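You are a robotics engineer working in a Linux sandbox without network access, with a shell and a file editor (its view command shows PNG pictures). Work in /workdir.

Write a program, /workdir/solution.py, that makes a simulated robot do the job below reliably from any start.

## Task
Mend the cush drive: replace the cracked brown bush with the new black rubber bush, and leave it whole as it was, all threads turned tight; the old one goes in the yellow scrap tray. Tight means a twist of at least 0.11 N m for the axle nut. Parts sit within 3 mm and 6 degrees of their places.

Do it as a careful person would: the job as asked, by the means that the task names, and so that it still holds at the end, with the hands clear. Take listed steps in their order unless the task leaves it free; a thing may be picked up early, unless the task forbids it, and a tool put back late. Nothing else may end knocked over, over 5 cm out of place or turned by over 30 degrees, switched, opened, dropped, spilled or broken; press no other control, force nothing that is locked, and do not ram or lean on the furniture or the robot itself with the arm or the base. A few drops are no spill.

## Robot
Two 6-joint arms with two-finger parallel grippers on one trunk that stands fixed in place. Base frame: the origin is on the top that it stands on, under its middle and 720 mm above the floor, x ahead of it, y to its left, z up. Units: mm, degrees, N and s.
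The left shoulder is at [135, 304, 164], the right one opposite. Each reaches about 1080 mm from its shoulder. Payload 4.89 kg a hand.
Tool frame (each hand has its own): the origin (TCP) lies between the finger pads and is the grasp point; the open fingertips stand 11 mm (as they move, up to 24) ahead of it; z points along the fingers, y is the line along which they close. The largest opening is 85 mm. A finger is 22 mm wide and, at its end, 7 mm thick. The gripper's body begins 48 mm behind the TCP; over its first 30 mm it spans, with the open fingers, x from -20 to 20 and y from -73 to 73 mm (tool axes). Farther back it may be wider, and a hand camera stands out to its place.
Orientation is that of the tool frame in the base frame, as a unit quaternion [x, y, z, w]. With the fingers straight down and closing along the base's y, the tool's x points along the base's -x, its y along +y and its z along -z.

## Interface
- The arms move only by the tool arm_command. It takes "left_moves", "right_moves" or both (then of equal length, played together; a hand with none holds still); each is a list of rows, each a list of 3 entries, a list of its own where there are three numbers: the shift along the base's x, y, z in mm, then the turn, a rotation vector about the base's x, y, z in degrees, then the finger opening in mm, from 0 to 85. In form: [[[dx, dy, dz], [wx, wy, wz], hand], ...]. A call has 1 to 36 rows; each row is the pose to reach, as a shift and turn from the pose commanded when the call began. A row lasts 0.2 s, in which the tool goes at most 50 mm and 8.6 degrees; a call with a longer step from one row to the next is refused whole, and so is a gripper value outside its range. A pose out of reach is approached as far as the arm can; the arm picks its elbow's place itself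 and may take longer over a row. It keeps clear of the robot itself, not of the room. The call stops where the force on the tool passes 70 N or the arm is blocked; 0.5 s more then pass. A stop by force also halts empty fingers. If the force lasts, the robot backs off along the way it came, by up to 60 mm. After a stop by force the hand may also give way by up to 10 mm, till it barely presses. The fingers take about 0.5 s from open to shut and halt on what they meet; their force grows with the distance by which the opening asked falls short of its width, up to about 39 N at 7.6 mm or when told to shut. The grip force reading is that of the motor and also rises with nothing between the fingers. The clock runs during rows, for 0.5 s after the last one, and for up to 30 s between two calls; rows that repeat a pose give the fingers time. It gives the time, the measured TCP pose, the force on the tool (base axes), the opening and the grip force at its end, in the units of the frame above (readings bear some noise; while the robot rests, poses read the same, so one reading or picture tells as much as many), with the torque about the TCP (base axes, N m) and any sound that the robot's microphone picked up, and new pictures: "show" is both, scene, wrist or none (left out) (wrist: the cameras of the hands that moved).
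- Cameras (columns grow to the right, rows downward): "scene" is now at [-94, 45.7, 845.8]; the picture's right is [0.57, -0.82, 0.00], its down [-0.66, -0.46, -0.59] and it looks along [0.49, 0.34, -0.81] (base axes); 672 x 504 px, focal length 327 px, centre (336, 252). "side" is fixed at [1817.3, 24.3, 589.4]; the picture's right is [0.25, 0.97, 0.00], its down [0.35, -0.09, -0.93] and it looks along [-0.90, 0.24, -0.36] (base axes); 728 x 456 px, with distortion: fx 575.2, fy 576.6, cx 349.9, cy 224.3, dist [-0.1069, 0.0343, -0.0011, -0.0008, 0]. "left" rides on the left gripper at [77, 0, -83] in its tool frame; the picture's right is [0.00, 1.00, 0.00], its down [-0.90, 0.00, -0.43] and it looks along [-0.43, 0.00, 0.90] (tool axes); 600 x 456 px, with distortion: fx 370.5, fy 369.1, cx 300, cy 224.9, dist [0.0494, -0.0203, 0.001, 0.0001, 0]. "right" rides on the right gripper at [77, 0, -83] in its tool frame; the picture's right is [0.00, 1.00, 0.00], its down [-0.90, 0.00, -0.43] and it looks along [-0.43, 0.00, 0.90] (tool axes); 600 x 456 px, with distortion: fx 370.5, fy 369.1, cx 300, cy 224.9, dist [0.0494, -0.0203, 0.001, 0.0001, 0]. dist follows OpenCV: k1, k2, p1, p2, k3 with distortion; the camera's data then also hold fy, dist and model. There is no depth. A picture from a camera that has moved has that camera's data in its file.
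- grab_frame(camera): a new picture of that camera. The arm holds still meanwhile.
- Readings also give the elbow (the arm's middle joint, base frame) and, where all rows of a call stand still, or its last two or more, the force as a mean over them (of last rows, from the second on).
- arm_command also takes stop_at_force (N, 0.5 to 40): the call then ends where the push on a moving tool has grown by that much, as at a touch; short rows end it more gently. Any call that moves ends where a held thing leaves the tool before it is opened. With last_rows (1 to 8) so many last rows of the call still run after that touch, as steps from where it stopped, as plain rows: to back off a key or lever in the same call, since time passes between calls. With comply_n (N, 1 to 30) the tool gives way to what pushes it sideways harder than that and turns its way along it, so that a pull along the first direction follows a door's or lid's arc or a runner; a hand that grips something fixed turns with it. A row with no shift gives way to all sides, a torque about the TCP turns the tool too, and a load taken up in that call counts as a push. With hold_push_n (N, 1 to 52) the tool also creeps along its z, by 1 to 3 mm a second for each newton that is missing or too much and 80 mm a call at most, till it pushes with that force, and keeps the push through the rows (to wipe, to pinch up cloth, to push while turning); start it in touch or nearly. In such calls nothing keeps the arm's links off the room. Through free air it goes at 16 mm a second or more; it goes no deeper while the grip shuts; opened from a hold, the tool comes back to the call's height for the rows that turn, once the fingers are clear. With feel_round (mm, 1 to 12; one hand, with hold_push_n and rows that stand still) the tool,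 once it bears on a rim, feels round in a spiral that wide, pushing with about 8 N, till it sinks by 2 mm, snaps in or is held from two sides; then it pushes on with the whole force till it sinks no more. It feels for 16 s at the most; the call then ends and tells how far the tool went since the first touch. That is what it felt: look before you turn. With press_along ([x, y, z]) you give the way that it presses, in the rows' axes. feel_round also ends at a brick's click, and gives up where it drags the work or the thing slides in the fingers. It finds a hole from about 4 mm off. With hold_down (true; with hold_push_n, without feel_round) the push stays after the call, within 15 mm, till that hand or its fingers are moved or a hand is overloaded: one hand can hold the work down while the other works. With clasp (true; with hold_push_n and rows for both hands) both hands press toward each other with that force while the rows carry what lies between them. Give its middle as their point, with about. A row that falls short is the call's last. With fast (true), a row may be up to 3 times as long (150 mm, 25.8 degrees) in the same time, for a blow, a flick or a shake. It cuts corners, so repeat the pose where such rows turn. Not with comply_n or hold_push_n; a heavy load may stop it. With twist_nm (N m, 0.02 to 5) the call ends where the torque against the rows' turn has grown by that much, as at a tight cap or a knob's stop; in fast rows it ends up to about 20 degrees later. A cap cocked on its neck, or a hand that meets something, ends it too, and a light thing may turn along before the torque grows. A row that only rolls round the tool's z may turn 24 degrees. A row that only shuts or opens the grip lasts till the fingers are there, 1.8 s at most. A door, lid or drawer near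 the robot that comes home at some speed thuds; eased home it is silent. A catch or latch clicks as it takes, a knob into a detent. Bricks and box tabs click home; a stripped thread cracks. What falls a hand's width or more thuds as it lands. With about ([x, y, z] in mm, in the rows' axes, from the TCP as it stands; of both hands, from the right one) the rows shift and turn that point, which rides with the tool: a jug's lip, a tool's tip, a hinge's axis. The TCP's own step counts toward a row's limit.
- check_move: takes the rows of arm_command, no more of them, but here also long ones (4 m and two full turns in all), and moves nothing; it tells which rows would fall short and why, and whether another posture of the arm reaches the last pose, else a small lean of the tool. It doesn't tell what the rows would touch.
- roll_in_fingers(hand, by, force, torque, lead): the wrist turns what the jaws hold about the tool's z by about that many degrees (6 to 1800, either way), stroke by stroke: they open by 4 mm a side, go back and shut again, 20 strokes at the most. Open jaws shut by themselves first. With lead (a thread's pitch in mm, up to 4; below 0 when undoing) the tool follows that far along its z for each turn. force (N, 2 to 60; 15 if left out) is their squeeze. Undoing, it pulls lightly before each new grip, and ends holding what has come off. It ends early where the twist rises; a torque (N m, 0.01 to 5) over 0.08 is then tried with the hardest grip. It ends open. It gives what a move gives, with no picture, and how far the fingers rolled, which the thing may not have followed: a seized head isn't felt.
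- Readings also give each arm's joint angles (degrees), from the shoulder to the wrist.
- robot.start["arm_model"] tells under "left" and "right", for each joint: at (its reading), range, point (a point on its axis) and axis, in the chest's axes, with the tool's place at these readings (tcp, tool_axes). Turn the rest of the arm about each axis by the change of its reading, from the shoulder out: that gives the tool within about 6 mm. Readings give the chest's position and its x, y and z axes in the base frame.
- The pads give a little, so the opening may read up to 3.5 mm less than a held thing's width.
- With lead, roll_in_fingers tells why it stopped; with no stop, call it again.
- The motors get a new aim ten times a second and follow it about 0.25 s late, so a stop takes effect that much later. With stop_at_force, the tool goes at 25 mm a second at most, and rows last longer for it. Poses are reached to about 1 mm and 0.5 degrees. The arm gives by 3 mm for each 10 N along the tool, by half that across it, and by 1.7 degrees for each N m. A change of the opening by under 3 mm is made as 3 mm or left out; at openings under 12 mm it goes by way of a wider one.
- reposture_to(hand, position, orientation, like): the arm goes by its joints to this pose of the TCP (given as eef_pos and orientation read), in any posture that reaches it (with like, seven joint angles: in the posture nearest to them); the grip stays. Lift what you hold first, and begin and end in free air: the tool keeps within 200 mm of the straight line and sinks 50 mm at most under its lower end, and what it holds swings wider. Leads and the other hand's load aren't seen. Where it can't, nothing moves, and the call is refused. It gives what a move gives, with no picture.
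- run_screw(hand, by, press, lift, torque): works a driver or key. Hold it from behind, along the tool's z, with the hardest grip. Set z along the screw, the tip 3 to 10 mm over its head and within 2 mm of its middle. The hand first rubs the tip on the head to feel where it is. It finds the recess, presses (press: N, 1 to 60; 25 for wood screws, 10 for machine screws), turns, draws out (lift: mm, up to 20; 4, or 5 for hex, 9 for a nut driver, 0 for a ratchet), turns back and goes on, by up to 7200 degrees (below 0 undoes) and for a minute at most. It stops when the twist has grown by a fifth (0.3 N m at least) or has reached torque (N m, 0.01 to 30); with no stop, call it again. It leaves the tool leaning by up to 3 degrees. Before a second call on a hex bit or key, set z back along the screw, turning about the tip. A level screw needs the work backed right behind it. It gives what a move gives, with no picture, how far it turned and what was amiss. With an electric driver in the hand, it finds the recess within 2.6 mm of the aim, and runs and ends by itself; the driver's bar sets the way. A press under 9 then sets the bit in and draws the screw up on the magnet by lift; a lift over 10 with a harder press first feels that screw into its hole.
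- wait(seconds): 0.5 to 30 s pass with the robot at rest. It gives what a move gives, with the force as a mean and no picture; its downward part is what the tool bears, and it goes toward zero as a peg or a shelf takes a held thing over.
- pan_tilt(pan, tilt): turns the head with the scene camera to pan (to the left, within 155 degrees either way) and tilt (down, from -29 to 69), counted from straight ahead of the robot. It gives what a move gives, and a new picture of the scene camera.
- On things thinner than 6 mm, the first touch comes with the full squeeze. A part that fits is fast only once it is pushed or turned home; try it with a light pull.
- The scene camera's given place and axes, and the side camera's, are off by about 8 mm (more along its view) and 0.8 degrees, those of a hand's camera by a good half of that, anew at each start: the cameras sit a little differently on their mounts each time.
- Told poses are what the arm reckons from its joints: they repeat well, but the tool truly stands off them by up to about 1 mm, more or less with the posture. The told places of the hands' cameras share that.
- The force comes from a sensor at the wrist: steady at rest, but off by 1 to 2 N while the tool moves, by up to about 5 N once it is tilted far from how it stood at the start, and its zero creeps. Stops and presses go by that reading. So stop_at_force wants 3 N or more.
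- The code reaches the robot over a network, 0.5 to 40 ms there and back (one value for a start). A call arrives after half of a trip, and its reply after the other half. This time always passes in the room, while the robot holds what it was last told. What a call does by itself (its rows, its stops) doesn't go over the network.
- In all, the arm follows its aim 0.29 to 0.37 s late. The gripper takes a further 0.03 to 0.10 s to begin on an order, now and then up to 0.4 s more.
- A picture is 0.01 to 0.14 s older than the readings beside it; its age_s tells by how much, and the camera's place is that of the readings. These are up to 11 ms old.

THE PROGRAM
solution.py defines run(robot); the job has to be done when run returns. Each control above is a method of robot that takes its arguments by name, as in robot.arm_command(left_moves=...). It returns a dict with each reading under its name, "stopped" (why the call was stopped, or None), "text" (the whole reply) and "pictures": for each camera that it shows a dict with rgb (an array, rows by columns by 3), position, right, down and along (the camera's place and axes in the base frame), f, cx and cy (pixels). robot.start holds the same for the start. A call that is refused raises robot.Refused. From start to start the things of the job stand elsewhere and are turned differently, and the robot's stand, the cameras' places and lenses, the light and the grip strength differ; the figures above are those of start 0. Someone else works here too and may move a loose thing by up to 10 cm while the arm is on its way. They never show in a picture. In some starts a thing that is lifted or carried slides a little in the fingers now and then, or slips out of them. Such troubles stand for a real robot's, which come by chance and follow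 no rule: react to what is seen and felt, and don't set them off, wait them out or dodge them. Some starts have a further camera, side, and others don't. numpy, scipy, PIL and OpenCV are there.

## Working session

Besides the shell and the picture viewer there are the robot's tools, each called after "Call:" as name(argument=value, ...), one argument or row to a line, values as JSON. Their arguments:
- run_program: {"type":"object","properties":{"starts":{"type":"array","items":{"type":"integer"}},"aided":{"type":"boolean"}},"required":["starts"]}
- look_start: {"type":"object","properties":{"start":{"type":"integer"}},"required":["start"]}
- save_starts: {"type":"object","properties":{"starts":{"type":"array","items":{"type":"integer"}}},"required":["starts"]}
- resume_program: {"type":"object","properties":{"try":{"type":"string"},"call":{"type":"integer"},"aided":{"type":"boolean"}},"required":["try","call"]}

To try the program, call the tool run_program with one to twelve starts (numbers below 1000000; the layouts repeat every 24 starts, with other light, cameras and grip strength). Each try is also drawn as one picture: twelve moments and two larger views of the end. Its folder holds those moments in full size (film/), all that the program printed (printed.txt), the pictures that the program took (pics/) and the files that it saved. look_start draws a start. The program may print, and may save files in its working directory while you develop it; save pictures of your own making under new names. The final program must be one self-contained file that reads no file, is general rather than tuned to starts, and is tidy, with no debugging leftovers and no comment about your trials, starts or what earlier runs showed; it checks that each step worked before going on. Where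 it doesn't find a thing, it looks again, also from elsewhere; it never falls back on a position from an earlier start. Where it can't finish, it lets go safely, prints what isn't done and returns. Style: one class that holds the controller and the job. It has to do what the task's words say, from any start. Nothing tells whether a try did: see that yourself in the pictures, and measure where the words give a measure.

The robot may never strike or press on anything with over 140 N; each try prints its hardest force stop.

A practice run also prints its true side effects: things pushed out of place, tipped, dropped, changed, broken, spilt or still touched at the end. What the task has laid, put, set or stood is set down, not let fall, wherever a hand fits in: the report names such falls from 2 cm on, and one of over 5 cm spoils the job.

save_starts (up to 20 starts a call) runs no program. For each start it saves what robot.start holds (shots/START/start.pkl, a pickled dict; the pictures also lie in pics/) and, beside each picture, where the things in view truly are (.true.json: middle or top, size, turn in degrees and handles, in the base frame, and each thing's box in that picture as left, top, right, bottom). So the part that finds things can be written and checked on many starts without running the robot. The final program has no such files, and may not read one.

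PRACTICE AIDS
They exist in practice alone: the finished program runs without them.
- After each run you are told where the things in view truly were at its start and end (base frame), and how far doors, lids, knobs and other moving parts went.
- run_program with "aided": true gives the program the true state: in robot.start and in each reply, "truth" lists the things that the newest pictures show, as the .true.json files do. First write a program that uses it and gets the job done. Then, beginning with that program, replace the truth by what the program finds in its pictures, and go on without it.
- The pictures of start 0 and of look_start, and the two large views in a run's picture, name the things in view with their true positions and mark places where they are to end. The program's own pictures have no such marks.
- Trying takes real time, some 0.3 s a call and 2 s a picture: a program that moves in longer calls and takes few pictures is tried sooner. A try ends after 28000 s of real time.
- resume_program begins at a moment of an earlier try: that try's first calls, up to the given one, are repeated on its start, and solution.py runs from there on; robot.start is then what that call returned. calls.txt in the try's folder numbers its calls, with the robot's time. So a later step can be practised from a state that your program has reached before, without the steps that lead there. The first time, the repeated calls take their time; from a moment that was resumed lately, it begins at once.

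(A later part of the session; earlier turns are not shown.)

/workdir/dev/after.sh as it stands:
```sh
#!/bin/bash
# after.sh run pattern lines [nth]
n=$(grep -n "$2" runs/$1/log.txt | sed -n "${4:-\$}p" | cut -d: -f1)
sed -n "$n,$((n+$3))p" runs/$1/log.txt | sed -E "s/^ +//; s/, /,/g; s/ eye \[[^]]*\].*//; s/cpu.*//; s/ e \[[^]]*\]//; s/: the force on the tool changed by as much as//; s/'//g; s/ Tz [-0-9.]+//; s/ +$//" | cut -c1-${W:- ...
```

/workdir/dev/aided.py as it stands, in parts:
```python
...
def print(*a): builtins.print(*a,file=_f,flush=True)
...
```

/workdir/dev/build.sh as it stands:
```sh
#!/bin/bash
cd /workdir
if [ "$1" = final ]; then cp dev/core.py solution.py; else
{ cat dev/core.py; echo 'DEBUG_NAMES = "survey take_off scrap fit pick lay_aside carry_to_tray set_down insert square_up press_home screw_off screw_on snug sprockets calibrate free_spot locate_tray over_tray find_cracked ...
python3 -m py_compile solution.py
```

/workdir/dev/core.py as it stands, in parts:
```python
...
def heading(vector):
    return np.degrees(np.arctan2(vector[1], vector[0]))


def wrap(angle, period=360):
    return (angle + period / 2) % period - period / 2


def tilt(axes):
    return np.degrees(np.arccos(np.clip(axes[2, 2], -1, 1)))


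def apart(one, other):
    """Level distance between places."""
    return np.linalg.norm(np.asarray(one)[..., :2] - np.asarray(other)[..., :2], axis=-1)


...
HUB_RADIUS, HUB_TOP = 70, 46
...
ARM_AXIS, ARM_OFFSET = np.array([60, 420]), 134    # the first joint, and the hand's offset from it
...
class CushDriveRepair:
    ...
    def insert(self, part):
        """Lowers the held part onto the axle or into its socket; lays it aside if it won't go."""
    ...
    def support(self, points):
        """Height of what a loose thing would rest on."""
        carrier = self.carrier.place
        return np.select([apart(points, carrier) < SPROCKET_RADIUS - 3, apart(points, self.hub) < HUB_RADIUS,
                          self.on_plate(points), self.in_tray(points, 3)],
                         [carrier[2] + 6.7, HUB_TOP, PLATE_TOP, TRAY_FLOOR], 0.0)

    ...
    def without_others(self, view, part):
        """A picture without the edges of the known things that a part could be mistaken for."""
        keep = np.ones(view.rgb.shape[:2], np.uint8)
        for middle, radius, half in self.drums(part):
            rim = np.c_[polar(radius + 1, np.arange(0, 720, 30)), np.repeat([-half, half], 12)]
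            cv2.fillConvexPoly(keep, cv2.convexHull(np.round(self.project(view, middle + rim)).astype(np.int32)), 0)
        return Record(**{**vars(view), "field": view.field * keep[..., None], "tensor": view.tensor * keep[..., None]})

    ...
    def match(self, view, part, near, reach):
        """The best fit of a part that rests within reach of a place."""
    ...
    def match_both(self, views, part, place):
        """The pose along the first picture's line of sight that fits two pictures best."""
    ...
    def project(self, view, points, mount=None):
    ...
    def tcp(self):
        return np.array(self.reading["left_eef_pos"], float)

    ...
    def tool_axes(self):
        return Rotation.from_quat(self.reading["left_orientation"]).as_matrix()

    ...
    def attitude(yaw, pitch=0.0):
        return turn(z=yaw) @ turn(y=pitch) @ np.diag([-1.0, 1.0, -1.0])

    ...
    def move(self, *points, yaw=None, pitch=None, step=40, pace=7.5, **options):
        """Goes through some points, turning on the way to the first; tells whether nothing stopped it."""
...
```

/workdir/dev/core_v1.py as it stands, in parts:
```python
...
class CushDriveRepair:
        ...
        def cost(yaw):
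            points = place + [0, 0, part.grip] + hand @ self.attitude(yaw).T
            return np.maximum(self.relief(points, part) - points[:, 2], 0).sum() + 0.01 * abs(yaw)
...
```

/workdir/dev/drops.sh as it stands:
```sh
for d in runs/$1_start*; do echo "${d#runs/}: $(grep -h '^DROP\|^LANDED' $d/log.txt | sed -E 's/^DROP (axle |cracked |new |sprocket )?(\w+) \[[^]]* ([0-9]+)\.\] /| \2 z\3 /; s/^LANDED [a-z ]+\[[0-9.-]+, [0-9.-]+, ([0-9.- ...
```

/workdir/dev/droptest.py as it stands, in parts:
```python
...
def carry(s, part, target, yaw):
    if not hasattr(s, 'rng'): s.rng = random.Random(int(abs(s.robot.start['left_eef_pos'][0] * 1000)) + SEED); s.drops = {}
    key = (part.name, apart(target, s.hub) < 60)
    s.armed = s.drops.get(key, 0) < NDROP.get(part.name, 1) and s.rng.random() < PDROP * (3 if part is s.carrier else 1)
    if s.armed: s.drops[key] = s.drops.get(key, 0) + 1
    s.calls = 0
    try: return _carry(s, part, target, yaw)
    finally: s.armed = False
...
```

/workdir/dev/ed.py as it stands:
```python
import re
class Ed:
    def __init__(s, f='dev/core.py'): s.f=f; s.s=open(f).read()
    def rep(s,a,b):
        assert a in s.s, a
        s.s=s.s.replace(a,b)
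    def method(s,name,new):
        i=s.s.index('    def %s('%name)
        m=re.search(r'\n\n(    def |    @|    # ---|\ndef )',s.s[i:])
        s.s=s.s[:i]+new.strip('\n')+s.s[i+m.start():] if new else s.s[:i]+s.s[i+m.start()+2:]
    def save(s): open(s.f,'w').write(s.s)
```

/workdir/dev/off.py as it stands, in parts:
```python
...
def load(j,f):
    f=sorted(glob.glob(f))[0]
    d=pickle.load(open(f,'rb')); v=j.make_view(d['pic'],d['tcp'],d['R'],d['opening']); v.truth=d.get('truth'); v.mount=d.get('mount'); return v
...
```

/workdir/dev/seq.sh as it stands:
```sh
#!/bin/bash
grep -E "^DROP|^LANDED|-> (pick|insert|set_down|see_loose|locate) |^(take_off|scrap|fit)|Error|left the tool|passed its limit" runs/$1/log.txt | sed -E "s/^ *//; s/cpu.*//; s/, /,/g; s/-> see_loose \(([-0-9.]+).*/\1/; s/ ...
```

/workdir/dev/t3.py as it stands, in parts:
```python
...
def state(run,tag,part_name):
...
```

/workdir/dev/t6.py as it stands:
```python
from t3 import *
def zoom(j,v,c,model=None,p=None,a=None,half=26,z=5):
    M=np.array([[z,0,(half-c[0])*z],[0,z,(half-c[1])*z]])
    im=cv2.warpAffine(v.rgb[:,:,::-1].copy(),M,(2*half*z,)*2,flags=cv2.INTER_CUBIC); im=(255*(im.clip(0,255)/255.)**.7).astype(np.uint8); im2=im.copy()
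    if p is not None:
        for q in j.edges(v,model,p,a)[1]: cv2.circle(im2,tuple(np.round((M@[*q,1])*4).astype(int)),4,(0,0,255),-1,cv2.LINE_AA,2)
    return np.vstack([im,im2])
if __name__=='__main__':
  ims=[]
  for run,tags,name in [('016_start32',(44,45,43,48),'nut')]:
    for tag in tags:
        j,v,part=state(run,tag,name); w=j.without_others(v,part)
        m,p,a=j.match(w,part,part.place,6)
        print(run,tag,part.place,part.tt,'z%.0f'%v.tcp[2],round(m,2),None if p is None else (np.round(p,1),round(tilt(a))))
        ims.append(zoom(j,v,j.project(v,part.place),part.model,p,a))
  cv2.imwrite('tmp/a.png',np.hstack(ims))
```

Call:
resume_program(
  try="021_start63",
  call=186,
  aided=true,
)

```text
start 63: the program ran to its end; ended at 357 s after 2 calls; force stops 0; side effects: none; picture: runs/022_start63/film.png
truly, at the start (base frame, mm): sprocket carrier middle [700.0, 375.0, 59.0], turned 0.0 degrees; wheel spacer middle [700.0, 375.0, 83.0], turned 0.0 degrees; thick axle washer middle [700.0, 375.0, 93.0], turned 0.0 degrees; black rubber bush middle [672.0, 347.0, 44.0], turned 0.0 degrees; black rubber bush middle [658.0, 276.0, 12.0], turned 20.0 degrees; axle nut middle [700.0, 375.0, 102.0], turned 0.0 degrees; scrap top [920.0, 375.0, 4.0], turned 0.0 degrees; leaflet middle [602.0, 646.0, 133.0], turned -4.0 degrees
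truly, at the end (base frame, mm): sprocket carrier middle [519.0, 376.0, 18.0], turned 9.0 degrees; wheel spacer middle [409.0, 303.0, 6.0], turned -1.0 degrees; thick axle washer middle [574.0, 255.0, 4.0], turned 0.0 degrees; black rubber bush middle [672.0, 347.0, 44.0], turned 0.0 degrees; black rubber bush middle [818.0, 315.0, 12.0], turned -171.0 degrees; axle nut middle [388.0, 393.0, 6.0], turned 90.0 degrees; scrap top [920.0, 375.0, 4.0], turned 0.0 degrees; yellow scrap tray middle [920.0, 375.0, 15.0], turned 0.0 degrees; leaflet middle [602.0, 646.0, 133.0], turned -4.0 degrees
t: 355.4
left_eef_pos: [820.3, 308.4, 109.2]
left_orientation: [0.493, 0.702, 0.297, -0.419]
left_wrist_force: [-1.9, 0.3, -2.9]
left_ft_torque: [0.33, -0.02, -0.21]
left_opening: 40.0
left_finger_force: 0.0
left_joint angles: [11.9, 80.3, 0.0, 1.3, 37.4, 138.7, -37.4]
left_elbow: [467.9, 326.0, 236.1]
left hand out of reach, approached as far as the arm can: row 4 (row 4: joint 3 at its end (1 is at the shoulder); short by 12.0 mm and 0.0 degrees)
right_eef_pos: [387.8, -130.7, 374.3]
right_orientation: [0.0, 1.0, 0.0, 0.0]
right_wrist_force: [0.7, 0.1, 0.5]
right_ft_torque: [-0.03, 0.1, -0.01]
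right_opening: 85.2
right_finger_force: 0.0
right_joint angles: [23.6, -10.1, 0.0, 95.1, 85.1, 90.0, 23.6]
right_elbow: [-10.9, -443.0, 581.9]
left joints allow a turn about the tool's z of: [130.0, -210.0]
chest position: [0.0, -0.1, 164.0]
chest axes: [[1.0, 0.0, 0.0], [0.0, 1.0, 0.0], [0.0, 0.
[  7.3   7.3   7.3   7.3   7.3   7.3   7.3   7.3   7.4   7.4   7.4   7.4
   7.4   7.4   7.4   7.4   7.5   7.5   7.6   7.6   7.7   7.8   7.9   8.1
   8.3 353.5   8.5   8.5   8.5   8.5]
[7.3 7.3 7.3 7.3 7.3 7.3 7.3 7.3 7.3 7.3 7.3 7.3 7.3 7.3 7.3 7.3 7.3 7.3
 7.3 7.3 7.3 7.3 7.3 7.3 7.3 7.3 7.3 7.3 7.3 7.3]
[1.2 1.2 1.2 1.2 1.2 1.2 1.2 1.2 1.2 1.2 1.2 1.2 1.2 1.2 1.2 1.2 1.2 1.2
 1.2 1.2 1.2 1.2 1.2 1.2 1.2 1.2 1.2 1.2 1.2 1.2]
[  6.5   6.5   6.5   6.5   6.5   6.5   6.5   6.5 148.2   8.4]
[  6.5   6.5   6.5   6.5   6.5   6.5   6.5   6.5 141.3   7.3]
[ 0.   0.   0.   0.   0.   0.   0.   0.  37.2  1.2]
refused row 10 steps farther than a row can; nothing moved
```

```bash
cd /workdir; W=170 dev/after.sh 021_start67 "LANDED sprocket" 130 | grep -A7 "^pick" | grep -v "^--\|^locate\|^see_\|^PIC\|^match\|^-> match" | head -50; grep -h "^ *PIC" runs/021_start67/log.txt | grep -o "('carrier'[^)]*)" | uniq | head -12
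```

```text
pick (sprocket carrier)
. 288.6 [712.6,262.1,150.1] y25.8 F [-0.4,-0.7,-0.6] o 85.1
. 292.7 [716.8,239.5,95.2] y-80.2 F [-0.7,0.7,-0.6] o 58.5
. 293.9 [716.7,239.7,95.9] y-80.2 F [0.3,0.4,-0.8] o 58.5
. 294.8 [716.8,239.6,95.8] y-80.2 F [0.0,0.0,-0.7] o 58.5 {stop_at_force: 8}
. 297.3 [714.6,251.2,62.0] y-80.2 F [0.1,0.4,-0.8] o 58.5 {stop_at_force: 8}
. 299.0 [714.8,247.8,69.4] y-80.2 F [-2.8,-9.1,13.1] o 0.0   [heard: pop]
. 300.7 [714.8,247.9,69.3] y-80.2 F [0.0,-0.1,-1.0] o 58.1   [heard: snap]
pick (sprocket carrier)
. 316.7 [728.3,258.4,158.8] y26.4 F [-1.0,-0.5,-0.7] o 84.7
. 320.1 [742.9,239.1,96.0] y-62.0 F [-0.2,-0.8,-0.2] o 58.1
. 321.6 [742.7,238.8,96.4] y-62.0 F [0.0,1.2,-0.4] o 58.1
. 322.5 [742.6,238.9,96.0] y-62.0 F [-0.2,1.2,-0.3] o 58.1 {stop_at_force: 8}
. 325.0 [735.9,251.2,63.9] y-62.0 F [-0.1,0.1,-0.6] o 58.1 {stop_at_force: 8}
. 326.4 [736.7,249.5,67.4] y-62.0 F [-1.1,-3.9,7.6] o 0.0
. 328.2 [736.8,249.4,67.3] y-62.0 F [0.1,1.0,-0.5] o 58.5
pick (sprocket carrier)
. 346.9 [744.1,242.8,95.3] y-60.8 F [-1.0,-0.3,-0.3] o 58.5
. 348.2 [743.9,243.5,95.8] y-60.8 F [-0.6,0.8,-0.6] o 58.5
. 349.1 [743.8,243.4,95.6] y-60.8 F [-0.9,0.8,-0.7] o 58.5 {stop_at_force: 8}
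. 351.5 [737.9,252.9,62.5] y-60.8 F [-0.5,0.1,-0.5] o 58.5 {stop_at_force: 8}
. 353.0 [739.1,250.0,68.6] y-60.8 F [-0.3,-8.3,10.8] o 0.0
. 354.7 [739.1,250.2,68.6] y-60.8 F [-0.7,0.1,-0.8] o 57.7
-> pick False
pick (sprocket carrier)
. 373.0 [754.9,247.9,94.3] y-56.6 F [-1.2,0.3,0.4] o 58.5
. 374.3 [754.4,247.4,94.6] y-56.6 F [-0.5,0.5,0.0] o 58.5
. 375.1 [754.2,247.8,94.5] y-56.6 F [-0.2,0.5,0.0] o 58.5 {stop_at_force: 8}
. 377.6 [749.3,256.3,61.4] y-56.6 F [-0.7,0.1,-0.1] o 58.5 {stop_at_force: 8}
. 379.4 [749.4,256.2,61.4] y-56.6 F [-0.8,-0.4,0.5] o 44.0
. 381.0 [749.2,256.1,69.2] y-56.6 F [-0.4,0.2,-6.1] o 44.0 {stop_at_force: 25}
-> pick True
('carrier', [713.0, 263.0, 28.0], -71.0, 21)
('carrier', [731.0, 263.0, 28.0], -62.0, 20)
('carrier', [733.0, 264.0, 28.0], -60.0, 20)
('carrier', [744.0, 265.0, 27.0], -53.0, 19)
('carrier', [516.0, 303.0, 18.0], -53.0, 0)
```

```bash
cd /workdir; cat > tmp/edit3.py <<'EOF'
import sys; sys.path.insert(0,'dev')
from ed import Ed
e=Ed()
e.rep('''        if -9 < place[2] - resting < 3:
''','''        if -9 < place[2] - resting < 3 and (part is not self.carrier or tilt(axes) < 1):
''')
e.rep('''        if not self.move([*place[:2], level], [*place[:2], height], yaw=yaw, pitch=0.0) and self.held is None:
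            raise''','''        self.move([*place[:2], level], [*place[:2], height], yaw=yaw, pitch=0.0)
        if self.reading["stopped"] and self.held is None:
            raise''')
e.rep('''            self.follow(batch[-1], np.subtract(self.reading["left_joint angles"], joints), "hold_push_n" in options)
            if self.reading["stopped"]:
                return False
''','''            rolled = np.subtract(self.reading["left_joint angles"], joints)
            if not self.follow(*batch[-1], rolled[-1] - rolled[0], "hold_push_n" in options):
                return False
''')
e.rep('tells whether they ran without a stop."""','tells whether they all ran."""')
e.method('follow','''
    def follow(self, place, yaw, pitch, rolled, pushed):
        """Keeps track of the commanded pose, which the next call's rows count from; tells if it is the one sent."""
        stopped = self.reading["stopped"]
        twist = Rotation.from_matrix(self.tool_axes @ self.attitude(yaw, pitch).T).as_rotvec(degrees=True)
        if stopped and "row's line" in stopped:
            self.aim = np.array([*self.aim[:2], self.tcp[2]])
        elif stopped or pushed or max(np.linalg.norm(self.tcp - place), np.linalg.norm(twist)) > 10:
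            self.aim, self.aim_axes, self.pitch = self.tcp, self.tool_axes, pitch
            self.yaw += rolled + wrap(heading(self.tool_axes[:, 1]) - 90 - self.yaw - rolled)
        else:
            self.aim, self.yaw, self.pitch = np.array(place, float), yaw, pitch
            self.aim_axes = self.attitude(yaw, pitch)
            return True
        return False
''')
e.rep('''        if leaning:
''','''        if leaning:
            cost[apart(grid, ARM_AXIS) > 690] = np.inf
''')
e.save()
EOF
python3 tmp/edit3.py; cat > dev/t11.py <<'EOF'
from t6 import *
import multiprocessing as mp
def one(a):
    run,tag=a
    j,v,part=state(run,tag,'carrier'); v2=load(j,f'runs/{run}/{tag+1:02d}_*'); vs=[j.without_others(x,part) for x in (v,v2)]
    if part.tt<5: return None
    m,p,a=j.match(vs[0],part,v.tcp,15)
    if p is None: return f'{run} {tag} none'
    m2,p2,a2=j.match_both(vs,part,p)
    return f'{run} {tag} {part.place} t{part.tt} m{m2:.2f} err {np.round(p2-part.place,1)} t{tilt(a2):.0f}'
jobs=[]
for d in sorted(glob.glob('runs/02[01]_start*')):
    last=-5
    for f in sorted(glob.glob(d+'/*_see_loose_carrier.pkl')):
        t=int(f.split('/')[-1].split('_')[0])
        if glob.glob(f'{d}/{t+1:02d}_match.pkl') and t-last>4: jobs.append((d[5:],t)); last=t
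with mp.Pool(8) as p:
    for r in p.map(one,jobs):
        if r: print(r)
EOF
nproc; OMP_NUM_THREADS=1 timeout 550 python3 dev/t11.py
```

```text
2
020_start57 16 [568. 385.  24.] t12 m0.81 err [ 0.5 -0.5 -0.4] t12
020_start58 15 none
020_start58 21 [590. 366.  28.] t21 m0.80 err [0.7 0.2 0.3] t21
020_start58 38 none
020_start58 43 [589. 422.  27.] t17 m0.63 err [-0.4 -0.1 -1.5] t12
020_start59 26 none
020_start59 32 none
020_start60 19 none
020_start60 28 [614. 380.  35.] t27 m0.55 err [ 0.2 -0.5 -0.4] t27
020_start60 37 [614. 381.  35.] t27 m0.68 err [-0.  -0.7 -0.7] t27
020_start60 43 [614. 381.  35.] t29 m0.65 err [ 0.1 -0.8 -1.2] t28
020_start60 53 [614. 381.  35.] t29 m0.60 err [-0.5 -1.  -0.4] t29
020_start60 59 [614. 381.  35.] t29 m0.64 err [-0.3 -0.7 -0.5] t29
020_start60 64 [614. 381.  35.] t29 m0.62 err [ 0.1 -0.6 -1.5] t29
020_start60 73 [613. 381.  35.] t30 m0.62 err [ 0.9 -0.5 -0.9] t29
020_start63 15 none
020_start63 21 [613. 387.  39.] t34 m0.81 err [ 0.3  0.9 -1.1] t34
020_start63 27 [613. 387.  39.] t34 m0.80 err [ 0.4  0.9 -1. ] t34
020_start63 32 [613. 387.  39.] t34 m0.82 err [ 0.4  1.1 -1. ] t34
020_start63 39 [613. 387.  39.] t34 m0.82 err [ 0.4  0.9 -1. ] t34
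020_start63 47 [613. 387.  39.] t34 m0.82 err [ 0.4  0.9 -1. ] t34
020_start64 23 none
020_start64 42 none
020_start64 48 [618. 345.  35.] t31 m0.60 err [ 1.2 -0.3 -0.4] t30
020_start64 53 [618. 345.  35.] t31 m0.62 err [ 1.2 -0.2 -0.8] t30
021_start58 15 none
021_start58 21 none
021_start59 26 none
021_start59 31 [625. 351.  40.] t34 m0.75 err [-0.2 -0.5 -0.8] t34
021_start60 24 none
021_start60 39 none
021_start60 46 none
021_start63 15 none
021_start64 21 [613. 380.  35.] t27 m0.70 err [ 0.3 -0.1 -0.4] t27
021_start64 34 none
021_start64 39 [594. 358.  28.] t22 m0.80 err [ 0.1  0.3 -0.1] t21
021_start64 45 [599. 340.  29.] t22 m0.81 err [ 0.5 -0.1 -0.7] t22
021_start64 52 [612. 305.  29.] t23 m0.48 err [ 0.3 -0.2 -1.5] t19
021_start64 60 [612. 305.  29.] t23 m0.46 err [ 0.5  0.  -1.7] t20
021_start65 16 none
021_start65 21 [631. 317.  40.] t34 m0.54 err [ 0.6  0.4 -1. ] t33
021_start65 34 none
021_start67 18 none
021_start67 24 [713. 263.  28.] t21 m0.65 err [-0.2  0.7 -2.5] t20
021_start67 30 [744. 265.  27.] t19 m0.83 err [-0.4 -0.1 -0.1] t19
```

```bash
cd /workdir; cp dev/core.py dev/core_v3.py; cat > tmp/edit4.py <<'EOF'
import sys; sys.path.insert(0,'dev')
from ed import Ed
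e=Ed()
e.rep('((15, 45), (30, 30))','((15, 45), (30, 30), (48, 20))')
e.rep('''        return self.support(points) * (part is not self.carrier)
''','''        return (apart(points, self.hub) < 50) * HUB_TOP if part is self.carrier else self.support(points)
''')
e.save()
EOF
python3 tmp/edit4.py; cat > dev/t12.py <<'EOF'
from t6 import *
ims=[]
for run,tags in [('020_start59',(26,28)),('020_start59',(28,26)),('020_start59',(27,29)),('021_start60',(39,41)),('021_start60',(40,42))]:
    j,v,part=state(run,tags[0],'carrier'); v2=load(j,f'runs/{run}/{tags[1]:02d}_*'); vs=[j.without_others(x,part) for x in (v,v2)]
    t=time.time(); m,p,a=j.match(vs[0],part,v.tcp,15)
    print(run,tags,v.tcp,part.place,part.tt,round(m,2),p,'%.1fs'%(time.time()-t))
    if p is None: m,p,a=j.match(vs[0],part,part.place,15); print('   from truth',m,p)
    if p is None: ims.append(v.rgb[:300,150:450,::-1].astype(np.uint8)); continue
    m2,p2,a2=j.match_both(vs,part,p)
    print('   ',round(m2,2),np.round(p2,1),round(tilt(a2)),round(heading(a2[:,2])),'%.1fs'%(time.time()-t))
    ims.append(zoom(j,v,j.project(v,p2),part.model,p2,a2,half=150,z=1))
cv2.imwrite('tmp/a.png',np.hstack(ims))
EOF
ls runs/021_start60/*.pkl | sed -n 37,48p | xargs -n1 basename | tr '\n' ' '; timeout 550 python3 dev/t12.py
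```

```text
37_see_fitted_carrier.pkl 38_see_fitted_carrier.pkl 39_see_loose_carrier.pkl 40_match.pkl 41_see_loose_carrier.pkl 42_match.pkl 43_candidates.pkl 44_candidates.pkl 45_candidates.pkl 46_see_loose_carrier.pkl 47_match.pkl 48_candidates.pkl Traceback (most recent call last):
  File "/workdir/dev/t12.py", line 5, in <module>
    t=time.time(); m,p,a=j.match(vs[0],part,v.tcp,15)
                         ~~~~~~~^^^^^^^^^^^^^^^^^^^^^
  File "/workdir/dev/core.py", line 876, in match
    fit = self.slide(view, part.model, np.array([*near[:2], floor + self.depth(part, axes)]), axes, reach)
  File "/workdir/dev/core.py", line 1065, in slide
    points, pixels, normals, share = self.edges(view, model, place, axes)
                                     ~~~~~~~~~~^^^^^^^^^^^^^^^^^^^^^^^^^^
  File "/workdir/dev/core.py", line 1039, in edges
    points, directions = self.visible_edges(model, (self.camera(view)[0] - place) @ axes)
                         ~~~~~~~~~~~~~~~~~~^^^^^^^^^^^^^^^^^^^^^^^^^^^^^^^^^^^^^^^^^^^^^^
  File "/workdir/dev/core.py", line 1021, in visible_edges
    points, directions = np.vstack(points), np.vstack(directions)
                         ~~~~~~~~~^^^^^^^^
    return _nx.concatenate(arrs, 0, dtype=dtype, casting=casting)
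           ~~~~~~~~~~~~~~~^^^^^^^^^^^^^^^^^^^^^^^^^^^^^^^^^^^^^^^
ValueError: need at least one array to concatenate
```

```bash
cd /workdir; cat > tmp/edit5.py <<'EOF'
import sys; sys.path.insert(0,'dev')
from ed import Ed
e=Ed()
e.rep('''        points, directions = [], []
        for body in model:''','''        points, directions = [np.zeros((0, 3))], [np.zeros((0, 3))]
        for body in model:''')
e.rep('0.35 * lengths.max())','0.35 * lengths.max(initial=0))')
e.rep('min(1.0, seen.mean() / 0.6)','min(1.0, seen.sum() / (0.6 * len(seen) + 1e-9))')
e.save()
EOF
python3 tmp/edit5.py; timeout 550 python3 dev/t12.py
```

```text
020_start59 (26, 28) [701.8 375.5 146.4] [675. 377.  90.] 51 0.0 None 5.3s
   from truth 0.0007795682630608869 [674.37906509 367.74870542  87.77014393]
    0.26 [680.2 359.8  93.3] 49 -139 15.6s
020_start59 (28, 26) [686.3 374.5 145.3] [674. 376.  91.] 49 0.0 None 5.1s
   from truth 0.41428097446983575 [671.95406471 372.94803334  87.77014393]
    0.16 [682.7 378.4  58.5] 49 0 17.6s
020_start59 (27, 29) [699.5 374.6 248.8] [674. 376.  90.] 51 0.0 None 3.2s
   from truth 0.0 None
021_start60 (39, 41) [700.4 374.4 144.5] [668. 378.  84.] 49 0.0 None 4.9s
   from truth 0.39618722339200124 [669.59302183 379.28333352  87.77014393]
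    0.23 [670.8 382.9  89.3] 48 -141 13.9s
021_start60 (40, 42) [700.1 374.3 250.1] [668. 378.  84.] 49 0.0 None 3.1s
   from truth 0.37106607646848294 [667.70608812 376.80500672  87.77014393]
    0.18 [664.4 378.9  88.1] 48 -160 10.8sTraceback (most recent call last):
  File "/workdir/dev/t12.py", line 12, in <module>
    cv2.imwrite('tmp/a.png',np.hstack(ims))
                            ~~~~~~~~~^^^^^
    return _nx.concatenate(arrs, 1, dtype=dtype, casting=casting)
           ~~~~~~~~~~~~~~~^^^^^^^^^^^^^^^^^^^^^^^^^^^^^^^^^^^^^^^
ValueError: all the input array dimensions except for the concatenation axis must match exactly, but along dimension 0, the array at index 0 has size 600 and the array at index 2 has size 300
```

```bash
cd /workdir; cat > tmp/edit6.py <<'EOF'
import sys; sys.path.insert(0,'dev')
from ed import Ed
e=Ed()
e.rep('((15, 45), (30, 30), (48, 20))','((15, 45), (30, 30))')
e.rep('''        return (apart(points, self.hub) < 50) * HUB_TOP if part is self.carrier else self.support(points)
''','''        return self.support(points) * (part is not self.carrier)
''')
e.save()
EOF
python3 tmp/edit6.py; cp dev/core.py dev/core_v3.py; dev/after.sh 020_start61 "LANDED" 200 | grep -E "^-> (see_loose|candidates|match_both|locate)|^see_loose" | head -50
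```

```text
-> see_loose (0.00,None,None)
-> candidates ([873.3,309.5,13.0],[977.2,352.9,16.9])
see_loose (cracked bush,[873.3,309.5,13.0])
-> match_both (0.56,[873.8,309.0,13.2],yaw-16.0 tilt89)
-> see_loose (0.56,[873.8,309.0,13.2],yaw-16.0 tilt89)
-> locate None ([873.8,309.0,13.2],yaw-16.0 tilt89,False)
-> locate_tray None ([921.5,373.9,0.0],0.00)
see_loose (cracked bush,[873.8,309.0,13.2])
-> match_both (0.52,[874.2,308.9,14.3],yaw161.5 tilt83)
-> see_loose (0.46,[874.2,308.9,14.3],yaw161.5 tilt83)
-> candidates ([872.7,305.9,13.0],[954.1,358.3,20.9])
see_loose (cracked bush,[954.1,358.3,20.9])
-> see_loose (0.00,None,None)
-> candidates ([873.9,306.5,13.0])
-> candidates ([873.8,308.1,13.0])
-> candidates ([872.0,309.3,13.0],[846.9,318.0,17.3],[959.7,409.3,16.0])
see_loose (cracked bush,[846.9,318.0,17.3])
-> match_both (0.57,[873.3,308.8,13.1],yaw-15.2 tilt89)
-> see_loose (0.51,[873.3,308.8,13.1],yaw-15.2 tilt89)
-> locate None ([873.3,308.8,13.1],yaw-15.2 tilt89,False)
-> locate_tray None ([923.5,374.0,0.0],0.00)
see_loose (cracked bush,[873.3,308.8,13.1])
-> match_both (0.59,[874.7,308.7,14.4],yaw-17.9 tilt83)
-> see_loose (0.47,[874.7,308.7,14.4],yaw-17.9 tilt83)
-> candidates ([873.3,307.3,13.0])
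-> candidates ([871.2,306.3,13.0])
-> candidates ([873.8,308.6,13.0])
-> candidates ([872.1,309.9,13.0],[850.8,313.9,12.0])
see_loose (cracked bush,[850.8,313.9,12.0])
-> match_both (0.55,[873.7,308.8,13.6],yaw-17.2 tilt87)
-> see_loose (0.43,[873.7,308.8,13.6],yaw-17.2 tilt87)
-> candidates ([872.1,309.7,13.0],[875.9,411.3,20.9],[862.6,400.5,17.3])
see_loose (cracked bush,[875.9,411.3,20.9])
-> match_both (0.33,[870.7,412.0,24.9],yaw-2.9 tilt73)
-> see_loose (0.33,[870.7,412.0,24.9],yaw-2.9 tilt73)
see_loose (cracked bush,[862.6,400.5,17.3])
-> match_both (0.33,[871.2,410.6,32.7],yaw91.2 tilt69)
-> see_loose (0.33,[871.2,410.6,32.7],yaw91.2 tilt69)
-> candidates ([873.4,307.3,13.0],[430.3,758.9,16.9],[871.6,409.6,20.9])
see_loose (cracked bush,[430.3,758.9,16.9])
-> see_loose (0.00,None,None)
-> candidates ()
-> candidates ([872.6,308.8,13.0])
-> locate None ([874.7,308.7,14.4],yaw-17.9 tilt83,False)
-> locate_tray None ([924.6,374.6,0.0],0.00)
see_loose (cracked bush,[874.7,308.7,14.4])
-> match_both (0.56,[874.4,308.6,14.1],yaw-18.3 tilt84)
-> see_loose (0.38,[874.4,308.6,14.1],yaw-18.3 tilt84)
-> candidates ([872.9,307.4,13.0])
-> candidates ([871.4,306.9,13.0])
```

```bash
cd /workdir; sed -i 's/^SEED, PDROP, NEAR, NDROP = .*/SEED, PDROP, NEAR, NDROP = 5, 0.3, 260, {}/; s/PDROP \* (3 if part is s.carrier else 1)/PDROP * (1.5 if part is s.carrier else 1)/' dev/droptest.py; dev/build.sh dbg dev/droptest.py
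```

```text
(no output)
```

Call:
run_program(
  starts=[68,69,70,71,72,73,74,75,76,77],
  aided=true,
)

```text
start 68: the program ran to its end; ended at 830 s after 410 calls; force stops 0; side effects: none; picture: runs/023_start68/film.png
truly, at the start (base frame, mm): sprocket carrier middle [700.0, 375.0, 59.0], turned 0.0 degrees; wheel spacer middle [700.0, 375.0, 83.0], turned 0.0 degrees; thick axle washer middle [700.0, 375.0, 93.0], turned 0.0 degrees; black rubber bush middle [728.0, 403.0, 44.0], turned 0.0 degrees; black rubber bush middle [404.0, 422.0, 12.0], turned 1.0 degrees; axle nut middle [700.0, 375.0, 102.0], turned 0.0 degrees; cracked brown bush middle [728.0, 347.0, 44.0], turned 0.0 degrees; scrap top [920.0, 375.0, 4.0], turned 0.0 degrees; leaflet middle [828.0, 578.0, 133.0], turned -2.0 degrees
truly, at the end (base frame, mm): 
The cush drive is mended and the axle nut is tight.

start 69: the program ran to its end; ended at 937 s after 445 calls; force stops 0; side effects: none; picture: runs/023_start69/film.png
truly, at the start (base frame, mm): sprocket carrier middle [700.0, 375.0, 59.0], turned 0.0 degrees; wheel spacer middle [700.0, 375.0, 83.0], turned 0.0 degrees; thick axle washer middle [700.0, 375.0, 93.0], turned 0.0 degrees; black rubber bush middle [672.0, 347.0, 44.0], turned 0.0 degrees; black rubber bush middle [607.0, 449.0, 12.0], turned -134.0 degrees; axle nut middle [700.0, 375.0, 102.0], turned 0.0 degrees; scrap top [920.0, 375.0, 4.0], turned 0.0 degrees; leaflet middle [676.0, 671.0, 133.0], turned -2.0 degrees
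truly, at the end (base frame, mm): sprocket carrier middle [700.0, 375.0, 59.0], turned 0.0 degrees; wheel spacer middle [700.0, 375.0, 83.0], turned 19.0 degrees; thick axle washer middle [700.0, 375.0, 93.0], turned -4.0 degrees; black rubber bush middle [728.0, 347.0, 44.0], turned -175.0 degrees; axle nut middle [700.0, 375.0, 102.0], turned 74.0 degrees; cracked brown bush middle [882.0, 376.0, 16.0], turned 0.0 degrees; scrap top [920.0, 375.0, 4.0], turned 0.0 degrees; leaflet middle [676.0, 671.0, 133.0], turned -2.0 degrees; yellow scrap tray middle [920.0, 375.0, 15.0], turned 0.0 degrees
The cush drive is mended and the axle nut is tight.

start 70: the program ran to its end; ended at 665 s after 330 calls; force stops 0; side effects: none; picture: runs/023_start70/film.png
truly, at the start (base frame, mm): sprocket carrier middle [700.0, 375.0, 59.0], turned 0.0 degrees; wheel spacer middle [700.0, 375.0, 83.0], turned 0.0 degrees; thick axle washer middle [700.0, 375.0, 93.0], turned 0.0 degrees; black rubber bush middle [592.0, 452.0, 12.0], turned 21.0 degrees; axle nut middle [700.0, 375.0, 102.0], turned 0.0 degrees; cracked brown bush middle [728.0, 347.0, 44.0], turned 0.0 degrees; scrap top [920.0, 375.0, 4.0], turned 0.0 degrees; leaflet middle [695.0, 677.0, 133.0], turned -19.0 degrees
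truly, at the end (base frame, mm): sprocket carrier middle [700.0, 375.0, 59.0], turned 0.0 degrees; wheel spacer middle [700.0, 375.0, 83.0], turned 0.0 degrees; thick axle washer middle [700.0, 375.0, 93.0], turned 0.0 degrees; axle nut middle [700.0, 375.0, 102.0], turned -93.0 degrees; cracked brown bush middle [870.0, 374.0, 17.0], turned 90.0 degrees; scrap top [920.0, 375.0, 4.0], turned 0.0 degrees; yellow scrap tray middle [920.0, 375.0, 15.0], turned 0.0 degrees; leaflet middle [695.0, 677.0, 133.0], turned -19.0 degrees
The cush drive is mended and the axle nut is tight.

start 71: the program ran to its end; ended at 648 s after 337 calls; force stops 0; side effects: none; picture: runs/023_start71/film.png
truly, at the start (base frame, mm): sprocket carrier middle [700.0, 375.0, 59.0], turned 0.0 degrees; wheel spacer middle [700.0, 375.0, 83.0], turned 0.0 degrees; thick axle washer middle [700.0, 375.0, 93.0], turned 0.0 degrees; black rubber bush middle [538.0, 453.0, 12.0], turned 16.0 degrees; axle nut middle [700.0, 375.0, 102.0], turned 0.0 degrees; cracked brown bush middle [728.0, 347.0, 44.0], turned 0.0 degrees; scrap top [920.0, 375.0, 4.0], turned 0.0 degrees
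truly, at the end (base frame, mm): sprocket carrier middle [700.0, 375.0, 59.0], turned 0.0 degrees; wheel spacer middle [700.0, 375.0, 83.0], turned 0.0 degrees; thick axle washer middle [700.0, 375.0, 93.0], turned 5.0 degrees; axle nut middle [700.0, 375.0, 102.0], turned -152.0 degrees; cracked brown bush middle [923.0, 375.0, 16.0], turned 45.0 degrees; scrap top [920.0, 375.0, 4.0], turned 0.0 degrees; leaflet middle [809.0, 642.0, 133.0], turned -6.0 degrees; yellow scrap tray middle [920.0, 375.0, 15.0], turned 0.0 degrees
The cush drive is mended and the axle nut is tight.

start 72: the program ran to its end; ended at 751 s after 384 calls; force stops 0; side effects: none; picture: runs/023_start72/film.png
truly, at the start (base frame, mm): sprocket carrier middle [700.0, 375.0, 59.0], turned 0.0 degrees; wheel spacer middle [700.0, 375.0, 83.0], turned 0.0 degrees; thick axle washer middle [700.0, 375.0, 93.0], turned 0.0 degrees; black rubber bush middle [672.0, 347.0, 44.0], turned 0.0 degrees; black rubber bush middle [795.0, 260.0, 12.0], turned 150.0 degrees; axle nut middle [700.0, 375.0, 102.0], turned 0.0 degrees; scrap top [920.0, 375.0, 4.0], turned 0.0 degrees
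truly, at the end (base frame, mm): sprocket carrier middle [700.0, 375.0, 59.0], turned 0.0 degrees; wheel spacer middle [700.0, 375.0, 83.0], turned 12.0 degrees; thick axle washer middle [700.0, 375.0, 93.0], turned 32.0 degrees; black rubber bush middle [672.0, 347.0, 44.0], turned 0.0 degrees; black rubber bush middle [728.0, 347.0, 44.0], turned 105.0 degrees; axle nut middle [700.0, 375.0, 102.0], turned -94.0 degrees; cracked brown bush middle [925.0, 376.0, 17.0], turned -89.0 degrees; scrap top [920.0, 375.0, 4.0], turned 0.0 degrees; leaflet middle [789.0, 634.0, 133.0], turned 12.0 degrees; yellow scrap tray middle [920.0, 375.0, 15.0], turned 0.0 degrees
The cush drive is mended and the axle nut is tight.

start 73: the program ran to its end; ended at 685 s after 339 calls; force stops 0; side effects: none; picture: runs/023_start73/film.png
truly, at the start (base frame, mm): sprocket carrier middle [700.0, 375.0, 59.0], turned 0.0 degrees; wheel spacer middle [700.0, 375.0, 83.0], turned 0.0 degrees; thick axle washer middle [700.0, 375.0, 93.0], turned 0.0 degrees; black rubber bush middle [728.0, 403.0, 44.0], turned 0.0 degrees; black rubber bush middle [735.0, 250.0, 12.0], turned -64.0 degrees; axle nut middle [700.0, 375.0, 102.0], turned 0.0 degrees; cracked brown bush middle [728.0, 347.0, 44.0], turned 0.0 degrees; scrap top [920.0, 375.0, 4.0], turned 0.0 degrees
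truly, at the end (base frame, mm): sprocket carrier middle [700.0, 375.0, 59.0], turned 0.0 degrees; wheel spacer middle [700.0, 375.0, 83.0], turned -1.0 degrees; thick axle washer middle [700.0, 375.0, 93.0], turned -1.0 degrees; black rubber bush middle [728.0, 403.0, 44.0], turned 0.0 degrees; black rubber bush middle [728.0, 347.0, 44.0], turned -109.0 degrees; axle nut middle [700.0, 375.0, 102.0], turned 87.0 degrees; cracked brown bush middle [923.0, 377.0, 16.0], turned 45.0 degrees; scrap top [920.0, 375.0, 4.0], turned 0.0 degrees; leaflet middle [750.0, 671.0, 133.0], turned 13.0 degrees; yellow scrap tray middle [920.0, 375.0, 15.0], turned 0.0 degrees
The cush drive is mended and the axle nut is tight.

start 74: the program ran to its end; ended at 589 s after 311 calls; force stops 0; side effects: none; picture: runs/023_start74/film.png
truly, at the start (base frame, mm): sprocket carrier middle [700.0, 375.0, 59.0], turned 0.0 degrees; wheel spacer middle [700.0, 375.0, 83.0], turned 0.0 degrees; thick axle washer middle [700.0, 375.0, 93.0], turned 0.0 degrees; black rubber bush middle [728.0, 403.0, 44.0], turned 0.0 degrees; black rubber bush middle [556.0, 406.0, 12.0], turned 130.0 degrees; axle nut middle [700.0, 375.0, 102.0], turned 0.0 degrees; cracked brown bush middle [728.0, 347.0, 44.0], turned 0.0 degrees; scrap top [920.0, 375.0, 4.0], turned 0.0 degrees; leaflet middle [693.0, 691.0, 133.0], turned 3.0 degrees
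truly, at the end (base frame, mm): sprocket carrier middle [700.0, 375.0, 59.0], turned 0.0 degrees; wheel spacer middle [700.0, 375.0, 83.0], turned 0.0 degrees; thick axle washer middle [700.0, 375.0, 93.0], turned -174.0 degrees; black rubber bush middle [728.0, 403.0, 44.0], turned 0.0 degrees; axle nut middle [700.0, 375.0, 102.0], turned 147.0 degrees; cracked brown bush middle [925.0, 374.0, 16.0], turned 45.0 degrees; scrap top [921.0, 375.0, 4.0], turned 0.0 degrees; yellow scrap tray middle [921.0, 375.0, 15.0], turned 0.0 degrees; leaflet middle [693.0, 691.0, 133.0], turned 3.0 degrees
The cush drive is mended and the axle nut is tight.

start 75: the program ran to its end; ended at 824 s after 271 calls; force stops 0; side effects: none; picture: runs/023_start75/film.png
truly, at the start (base frame, mm): sprocket carrier middle [700.0, 375.0, 59.0], turned 0.0 degrees; wheel spacer middle [700.0, 375.0, 83.0], turned 0.0 degrees; thick axle washer middle [700.0, 375.0, 93.0], turned 0.0 degrees; black rubber bush middle [428.0, 442.0, 12.0], turned 89.0 degrees; axle nut middle [700.0, 375.0, 102.0], turned 0.0 degrees; cracked brown bush middle [728.0, 347.0, 44.0], turned 0.0 degrees; scrap top [920.0, 375.0, 4.0], turned 0.0 degrees; leaflet middle [619.0, 618.0, 133.0], turned 6.0 degrees
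truly, at the end (base frame, mm): sprocket carrier middle [700.0, 375.0, 59.0], turned 0.0 degrees; wheel spacer middle [700.0, 375.0, 83.0], turned 0.0 degrees; thick axle washer middle [700.0, 375.0, 93.0], turned 0.0 degrees; black rubber bush middle [428.0, 442.0, 12.0], turned 89.0 degrees; axle nut middle [735.0, 361.0, 76.0], turned -139.0 degrees; cracked brown bush middle [728.0, 347.0, 44.0], turned 0.0 degrees; scrap top [920.0, 375.0, 4.0], turned 0.0 degrees; yellow scrap tray middle [920.0, 375.0, 15.0], turned 0.0 degrees; leaflet middle [616.0, 628.0, 133.0], turned 3.0 degrees
Stopped: the axle nut can't be laid aside. Not done: take off the axle nut; take off the washer; take off the spacer; take off the sprocket carrier; put the cracked bush in the tray; fit the new bush; fit the sprocket carrier; fit the spacer; fit the washer; fit the axle nut.

start 76: the program ran to its end; ended at 688 s after 347 calls; force stops 0; side effects: none; picture: runs/023_start76/film.png
truly, at the start (base frame, mm): sprocket carrier middle [700.0, 425.0, 59.0], turned 0.0 degrees; wheel spacer middle [700.0, 425.0, 83.0], turned 0.0 degrees; thick axle washer middle [700.0, 425.0, 93.0], turned 0.0 degrees; black rubber bush middle [585.0, 341.0, 12.0], turned -88.0 degrees; axle nut middle [700.0, 425.0, 102.0], turned 0.0 degrees; cracked brown bush middle [728.0, 397.0, 44.0], turned 0.0 degrees; scrap top [920.0, 425.0, 4.0], turned 0.0 degrees; leaflet middle [572.0, 753.0, 133.0], turned 5.0 degrees
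truly, at the end (base frame, mm): sprocket carrier middle [700.0, 425.0, 59.0], turned 0.0 degrees; wheel spacer middle [700.0, 425.0, 83.0], turned 0.0 degrees; thick axle washer middle [700.0, 425.0, 93.0], turned 0.0 degrees; black rubber bush middle [728.0, 397.0, 44.0], turned -133.0 degrees; axle nut middle [700.0, 425.0, 102.0], turned -29.0 degrees; cracked brown bush middle [926.0, 428.0, 16.0], turned 45.0 degrees; scrap top [920.0, 425.0, 4.0], turned 0.0 degrees; yellow scrap tray middle [920.0, 425.0, 15.0], turned 0.0 degrees; leaflet middle [572.0, 753.0, 133.0], turned 5.0 degrees
The cush drive is mended and the axle nut is tight.

start 77: the program ran to its end; ended at 388 s after 204 calls; force stops 0; side effects: none; picture: runs/023_start77/film.png
truly, at the start (base frame, mm): sprocket carrier middle [700.0, 375.0, 59.0], turned 0.0 degrees; wheel spacer middle [700.0, 375.0, 83.0], turned 0.0 degrees; thick axle washer middle [700.0, 375.0, 93.0], turned 0.0 degrees; black rubber bush middle [520.0, 324.0, 12.0], turned 134.0 degrees; axle nut middle [700.0, 375.0, 102.0], turned 0.0 degrees; scrap top [920.0, 375.0, 4.0], turned 0.0 degrees; leaflet middle [738.0, 689.0, 133.0], turned -16.0 degrees
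truly, at the end (base frame, mm): sprocket carrier middle [476.0, 377.0, 19.0], turned 1.0 degrees; wheel spacer middle [562.0, 390.0, 6.0], turned -30.0 degrees; thick axle washer middle [580.0, 345.0, 4.0], turned 15.0 degrees; black rubber bush middle [728.0, 403.0, 44.0], turned 0.0 degrees; black rubber bush middle [672.0, 403.0, 44.0], turned 0.0 degrees; black rubber bush middle [672.0, 347.0, 44.0], turned 0.0 degrees; black rubber bush middle [520.0, 323.0, 12.0], turned 130.0 degrees; axle nut middle [567.0, 274.0, 6.0], turned -130.0 degrees; cracked brown bush middle [925.0, 374.0, 16.0], turned 45.0 degrees; scrap top [920.0, 375.0, 4.0], turned 0.0 degrees; yellow scrap tray middle [920.0, 375.0, 15.0], turned 0.0 degrees; leaflet middle [738.0, 689.0, 133.0], turned -16.0 degrees
Stopped: the new bush isn't found. Not done: fit the new bush; fit the sprocket carrier; fit the spacer; fit the washer; fit the axle nut.
```

```bash
cd /workdir; dev/drops.sh 023; for n in 75 77; do echo "== $n"; dev/seq.sh 023_start$n | cut -c1-900; done; grep -c "leant\|struck" runs/023_start*/log.txt; grep -h "leant\|struck" runs/023_start*/log.txt | cut -c1-250 | head
```

```text
023_start68: | washer z98 r=117 → z4 r=207 t180 | spacer z109 r=57 → z72 r=39 t0 | carrier z130 r=128 → z27 r=118 t19 | bush z87 r=124 → z12 r=126 t0 | bush z99 r=98 → z13 r=233 t90 | bush z79 r=188 → z13 r=197 t90 
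023_start69: | carrier z151 r=94 → z39 r=88 t33 | bush z88 r=205 → z16 r=182 t0 | bush z87 r=126 → z12 r=123 t0 | spacer z145 r=20 → z72 r=42 t0 | washer z73 r=246 → z4 r=239 t0 | nut z148 r=0 → z10 r=119 t110 
023_start70: | carrier z167 r=55 → z35 r=88 t28 | bush z88 r=186 → z17 r=170 t90 | bush z89 r=112 → z13 r=118 t90 | bush z80 r=164 → z13 r=181 t90 | washer z73 r=251 → z4 r=272 t0 
023_start71: | nut z148 r=37 → z72 r=62 t0 | washer z102 r=115 → z4 r=102 t0 | spacer z74 r=251 → z6 r=261 t0 | carrier z168 r=58 → z24 r=131 t12 
023_start72: | washer z73 r=256 → z4 r=237 t0 | bush z87 r=136 → z13 r=272 t90 | spacer z74 r=152 → z6 r=163 t0 
023_start73: | carrier z131 r=128 → z28 r=112 t22 | spacer z141 r=40 → z6 r=136 t0 | washer z107 r=97 → z4 r=149 t0 | nut z76 r=195 → z6 r=211 t0 
023_start74: | nut z148 r=38 → z10 r=167 t110 | washer z107 r=98 → z93 r=0 t180 
023_start75: | nut z147 r=38 → z76 r=38 t110 
023_start76: | nut z148 r=37 → z72 r=42 t0 | spacer z74 r=255 → z6 r=240 t0 | carrier z168 r=19 → z42 r=77 t36 | carrier z148 r=152 → z26 r=120 t16 
023_start77: | nut z148 r=38 → z10 r=192 t110 | washer z107 r=71 → z70 r=49 t0 | carrier z96 r=250 → z19 r=224 t2 
== 75
take_off nut: @700,375,102t0T P DROP <735,361,76t110> 0.00 0.71 @734,362,75t113F P! 0.67 @734,362,75t113F P! 0.58 @734,362,75t114F P! 0.58 @734,362,75t114F P! 0.48 0.00 0.00 0.00 0.00 @734,362,75t113F P! 0.40 0.00 0.00 0.00 0.00 0.00 0.25 0.00 0.34 0.00 @734,361,75t113F P! 0.38 0.00 0.00 0.00 0.00 0.00 0.00 0.34 0.00 0.00 0.00 0.00 @734,362,75t113F P! 
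== 77
take_off nut: @699,374,102t0T P DROP <527,290,10t110> 0.00 0.00 0.60 @526,290,10t112F P S 0.87 @565,274,6t0F
take_off washer: @699,374,92t0T P DROP <652,364,70t0> 0.00 0.93 @651,364,69t0F P S 0.97 @578,344,3t0F
take_off carrier: @699,374,59t0T P DROP <476,377,19t2> 0.00 0.83 @474,377,18t0F
runs/023_start68/log.txt:0
runs/023_start69/log.txt:0
runs/023_start70/log.txt:0
runs/023_start71/log.txt:0
runs/023_start72/log.txt:0
runs/023_start73/log.txt:0
runs/023_start74/log.txt:0
runs/023_start75/log.txt:0
runs/023_start76/log.txt:0
runs/023_start77/log.txt:0
```

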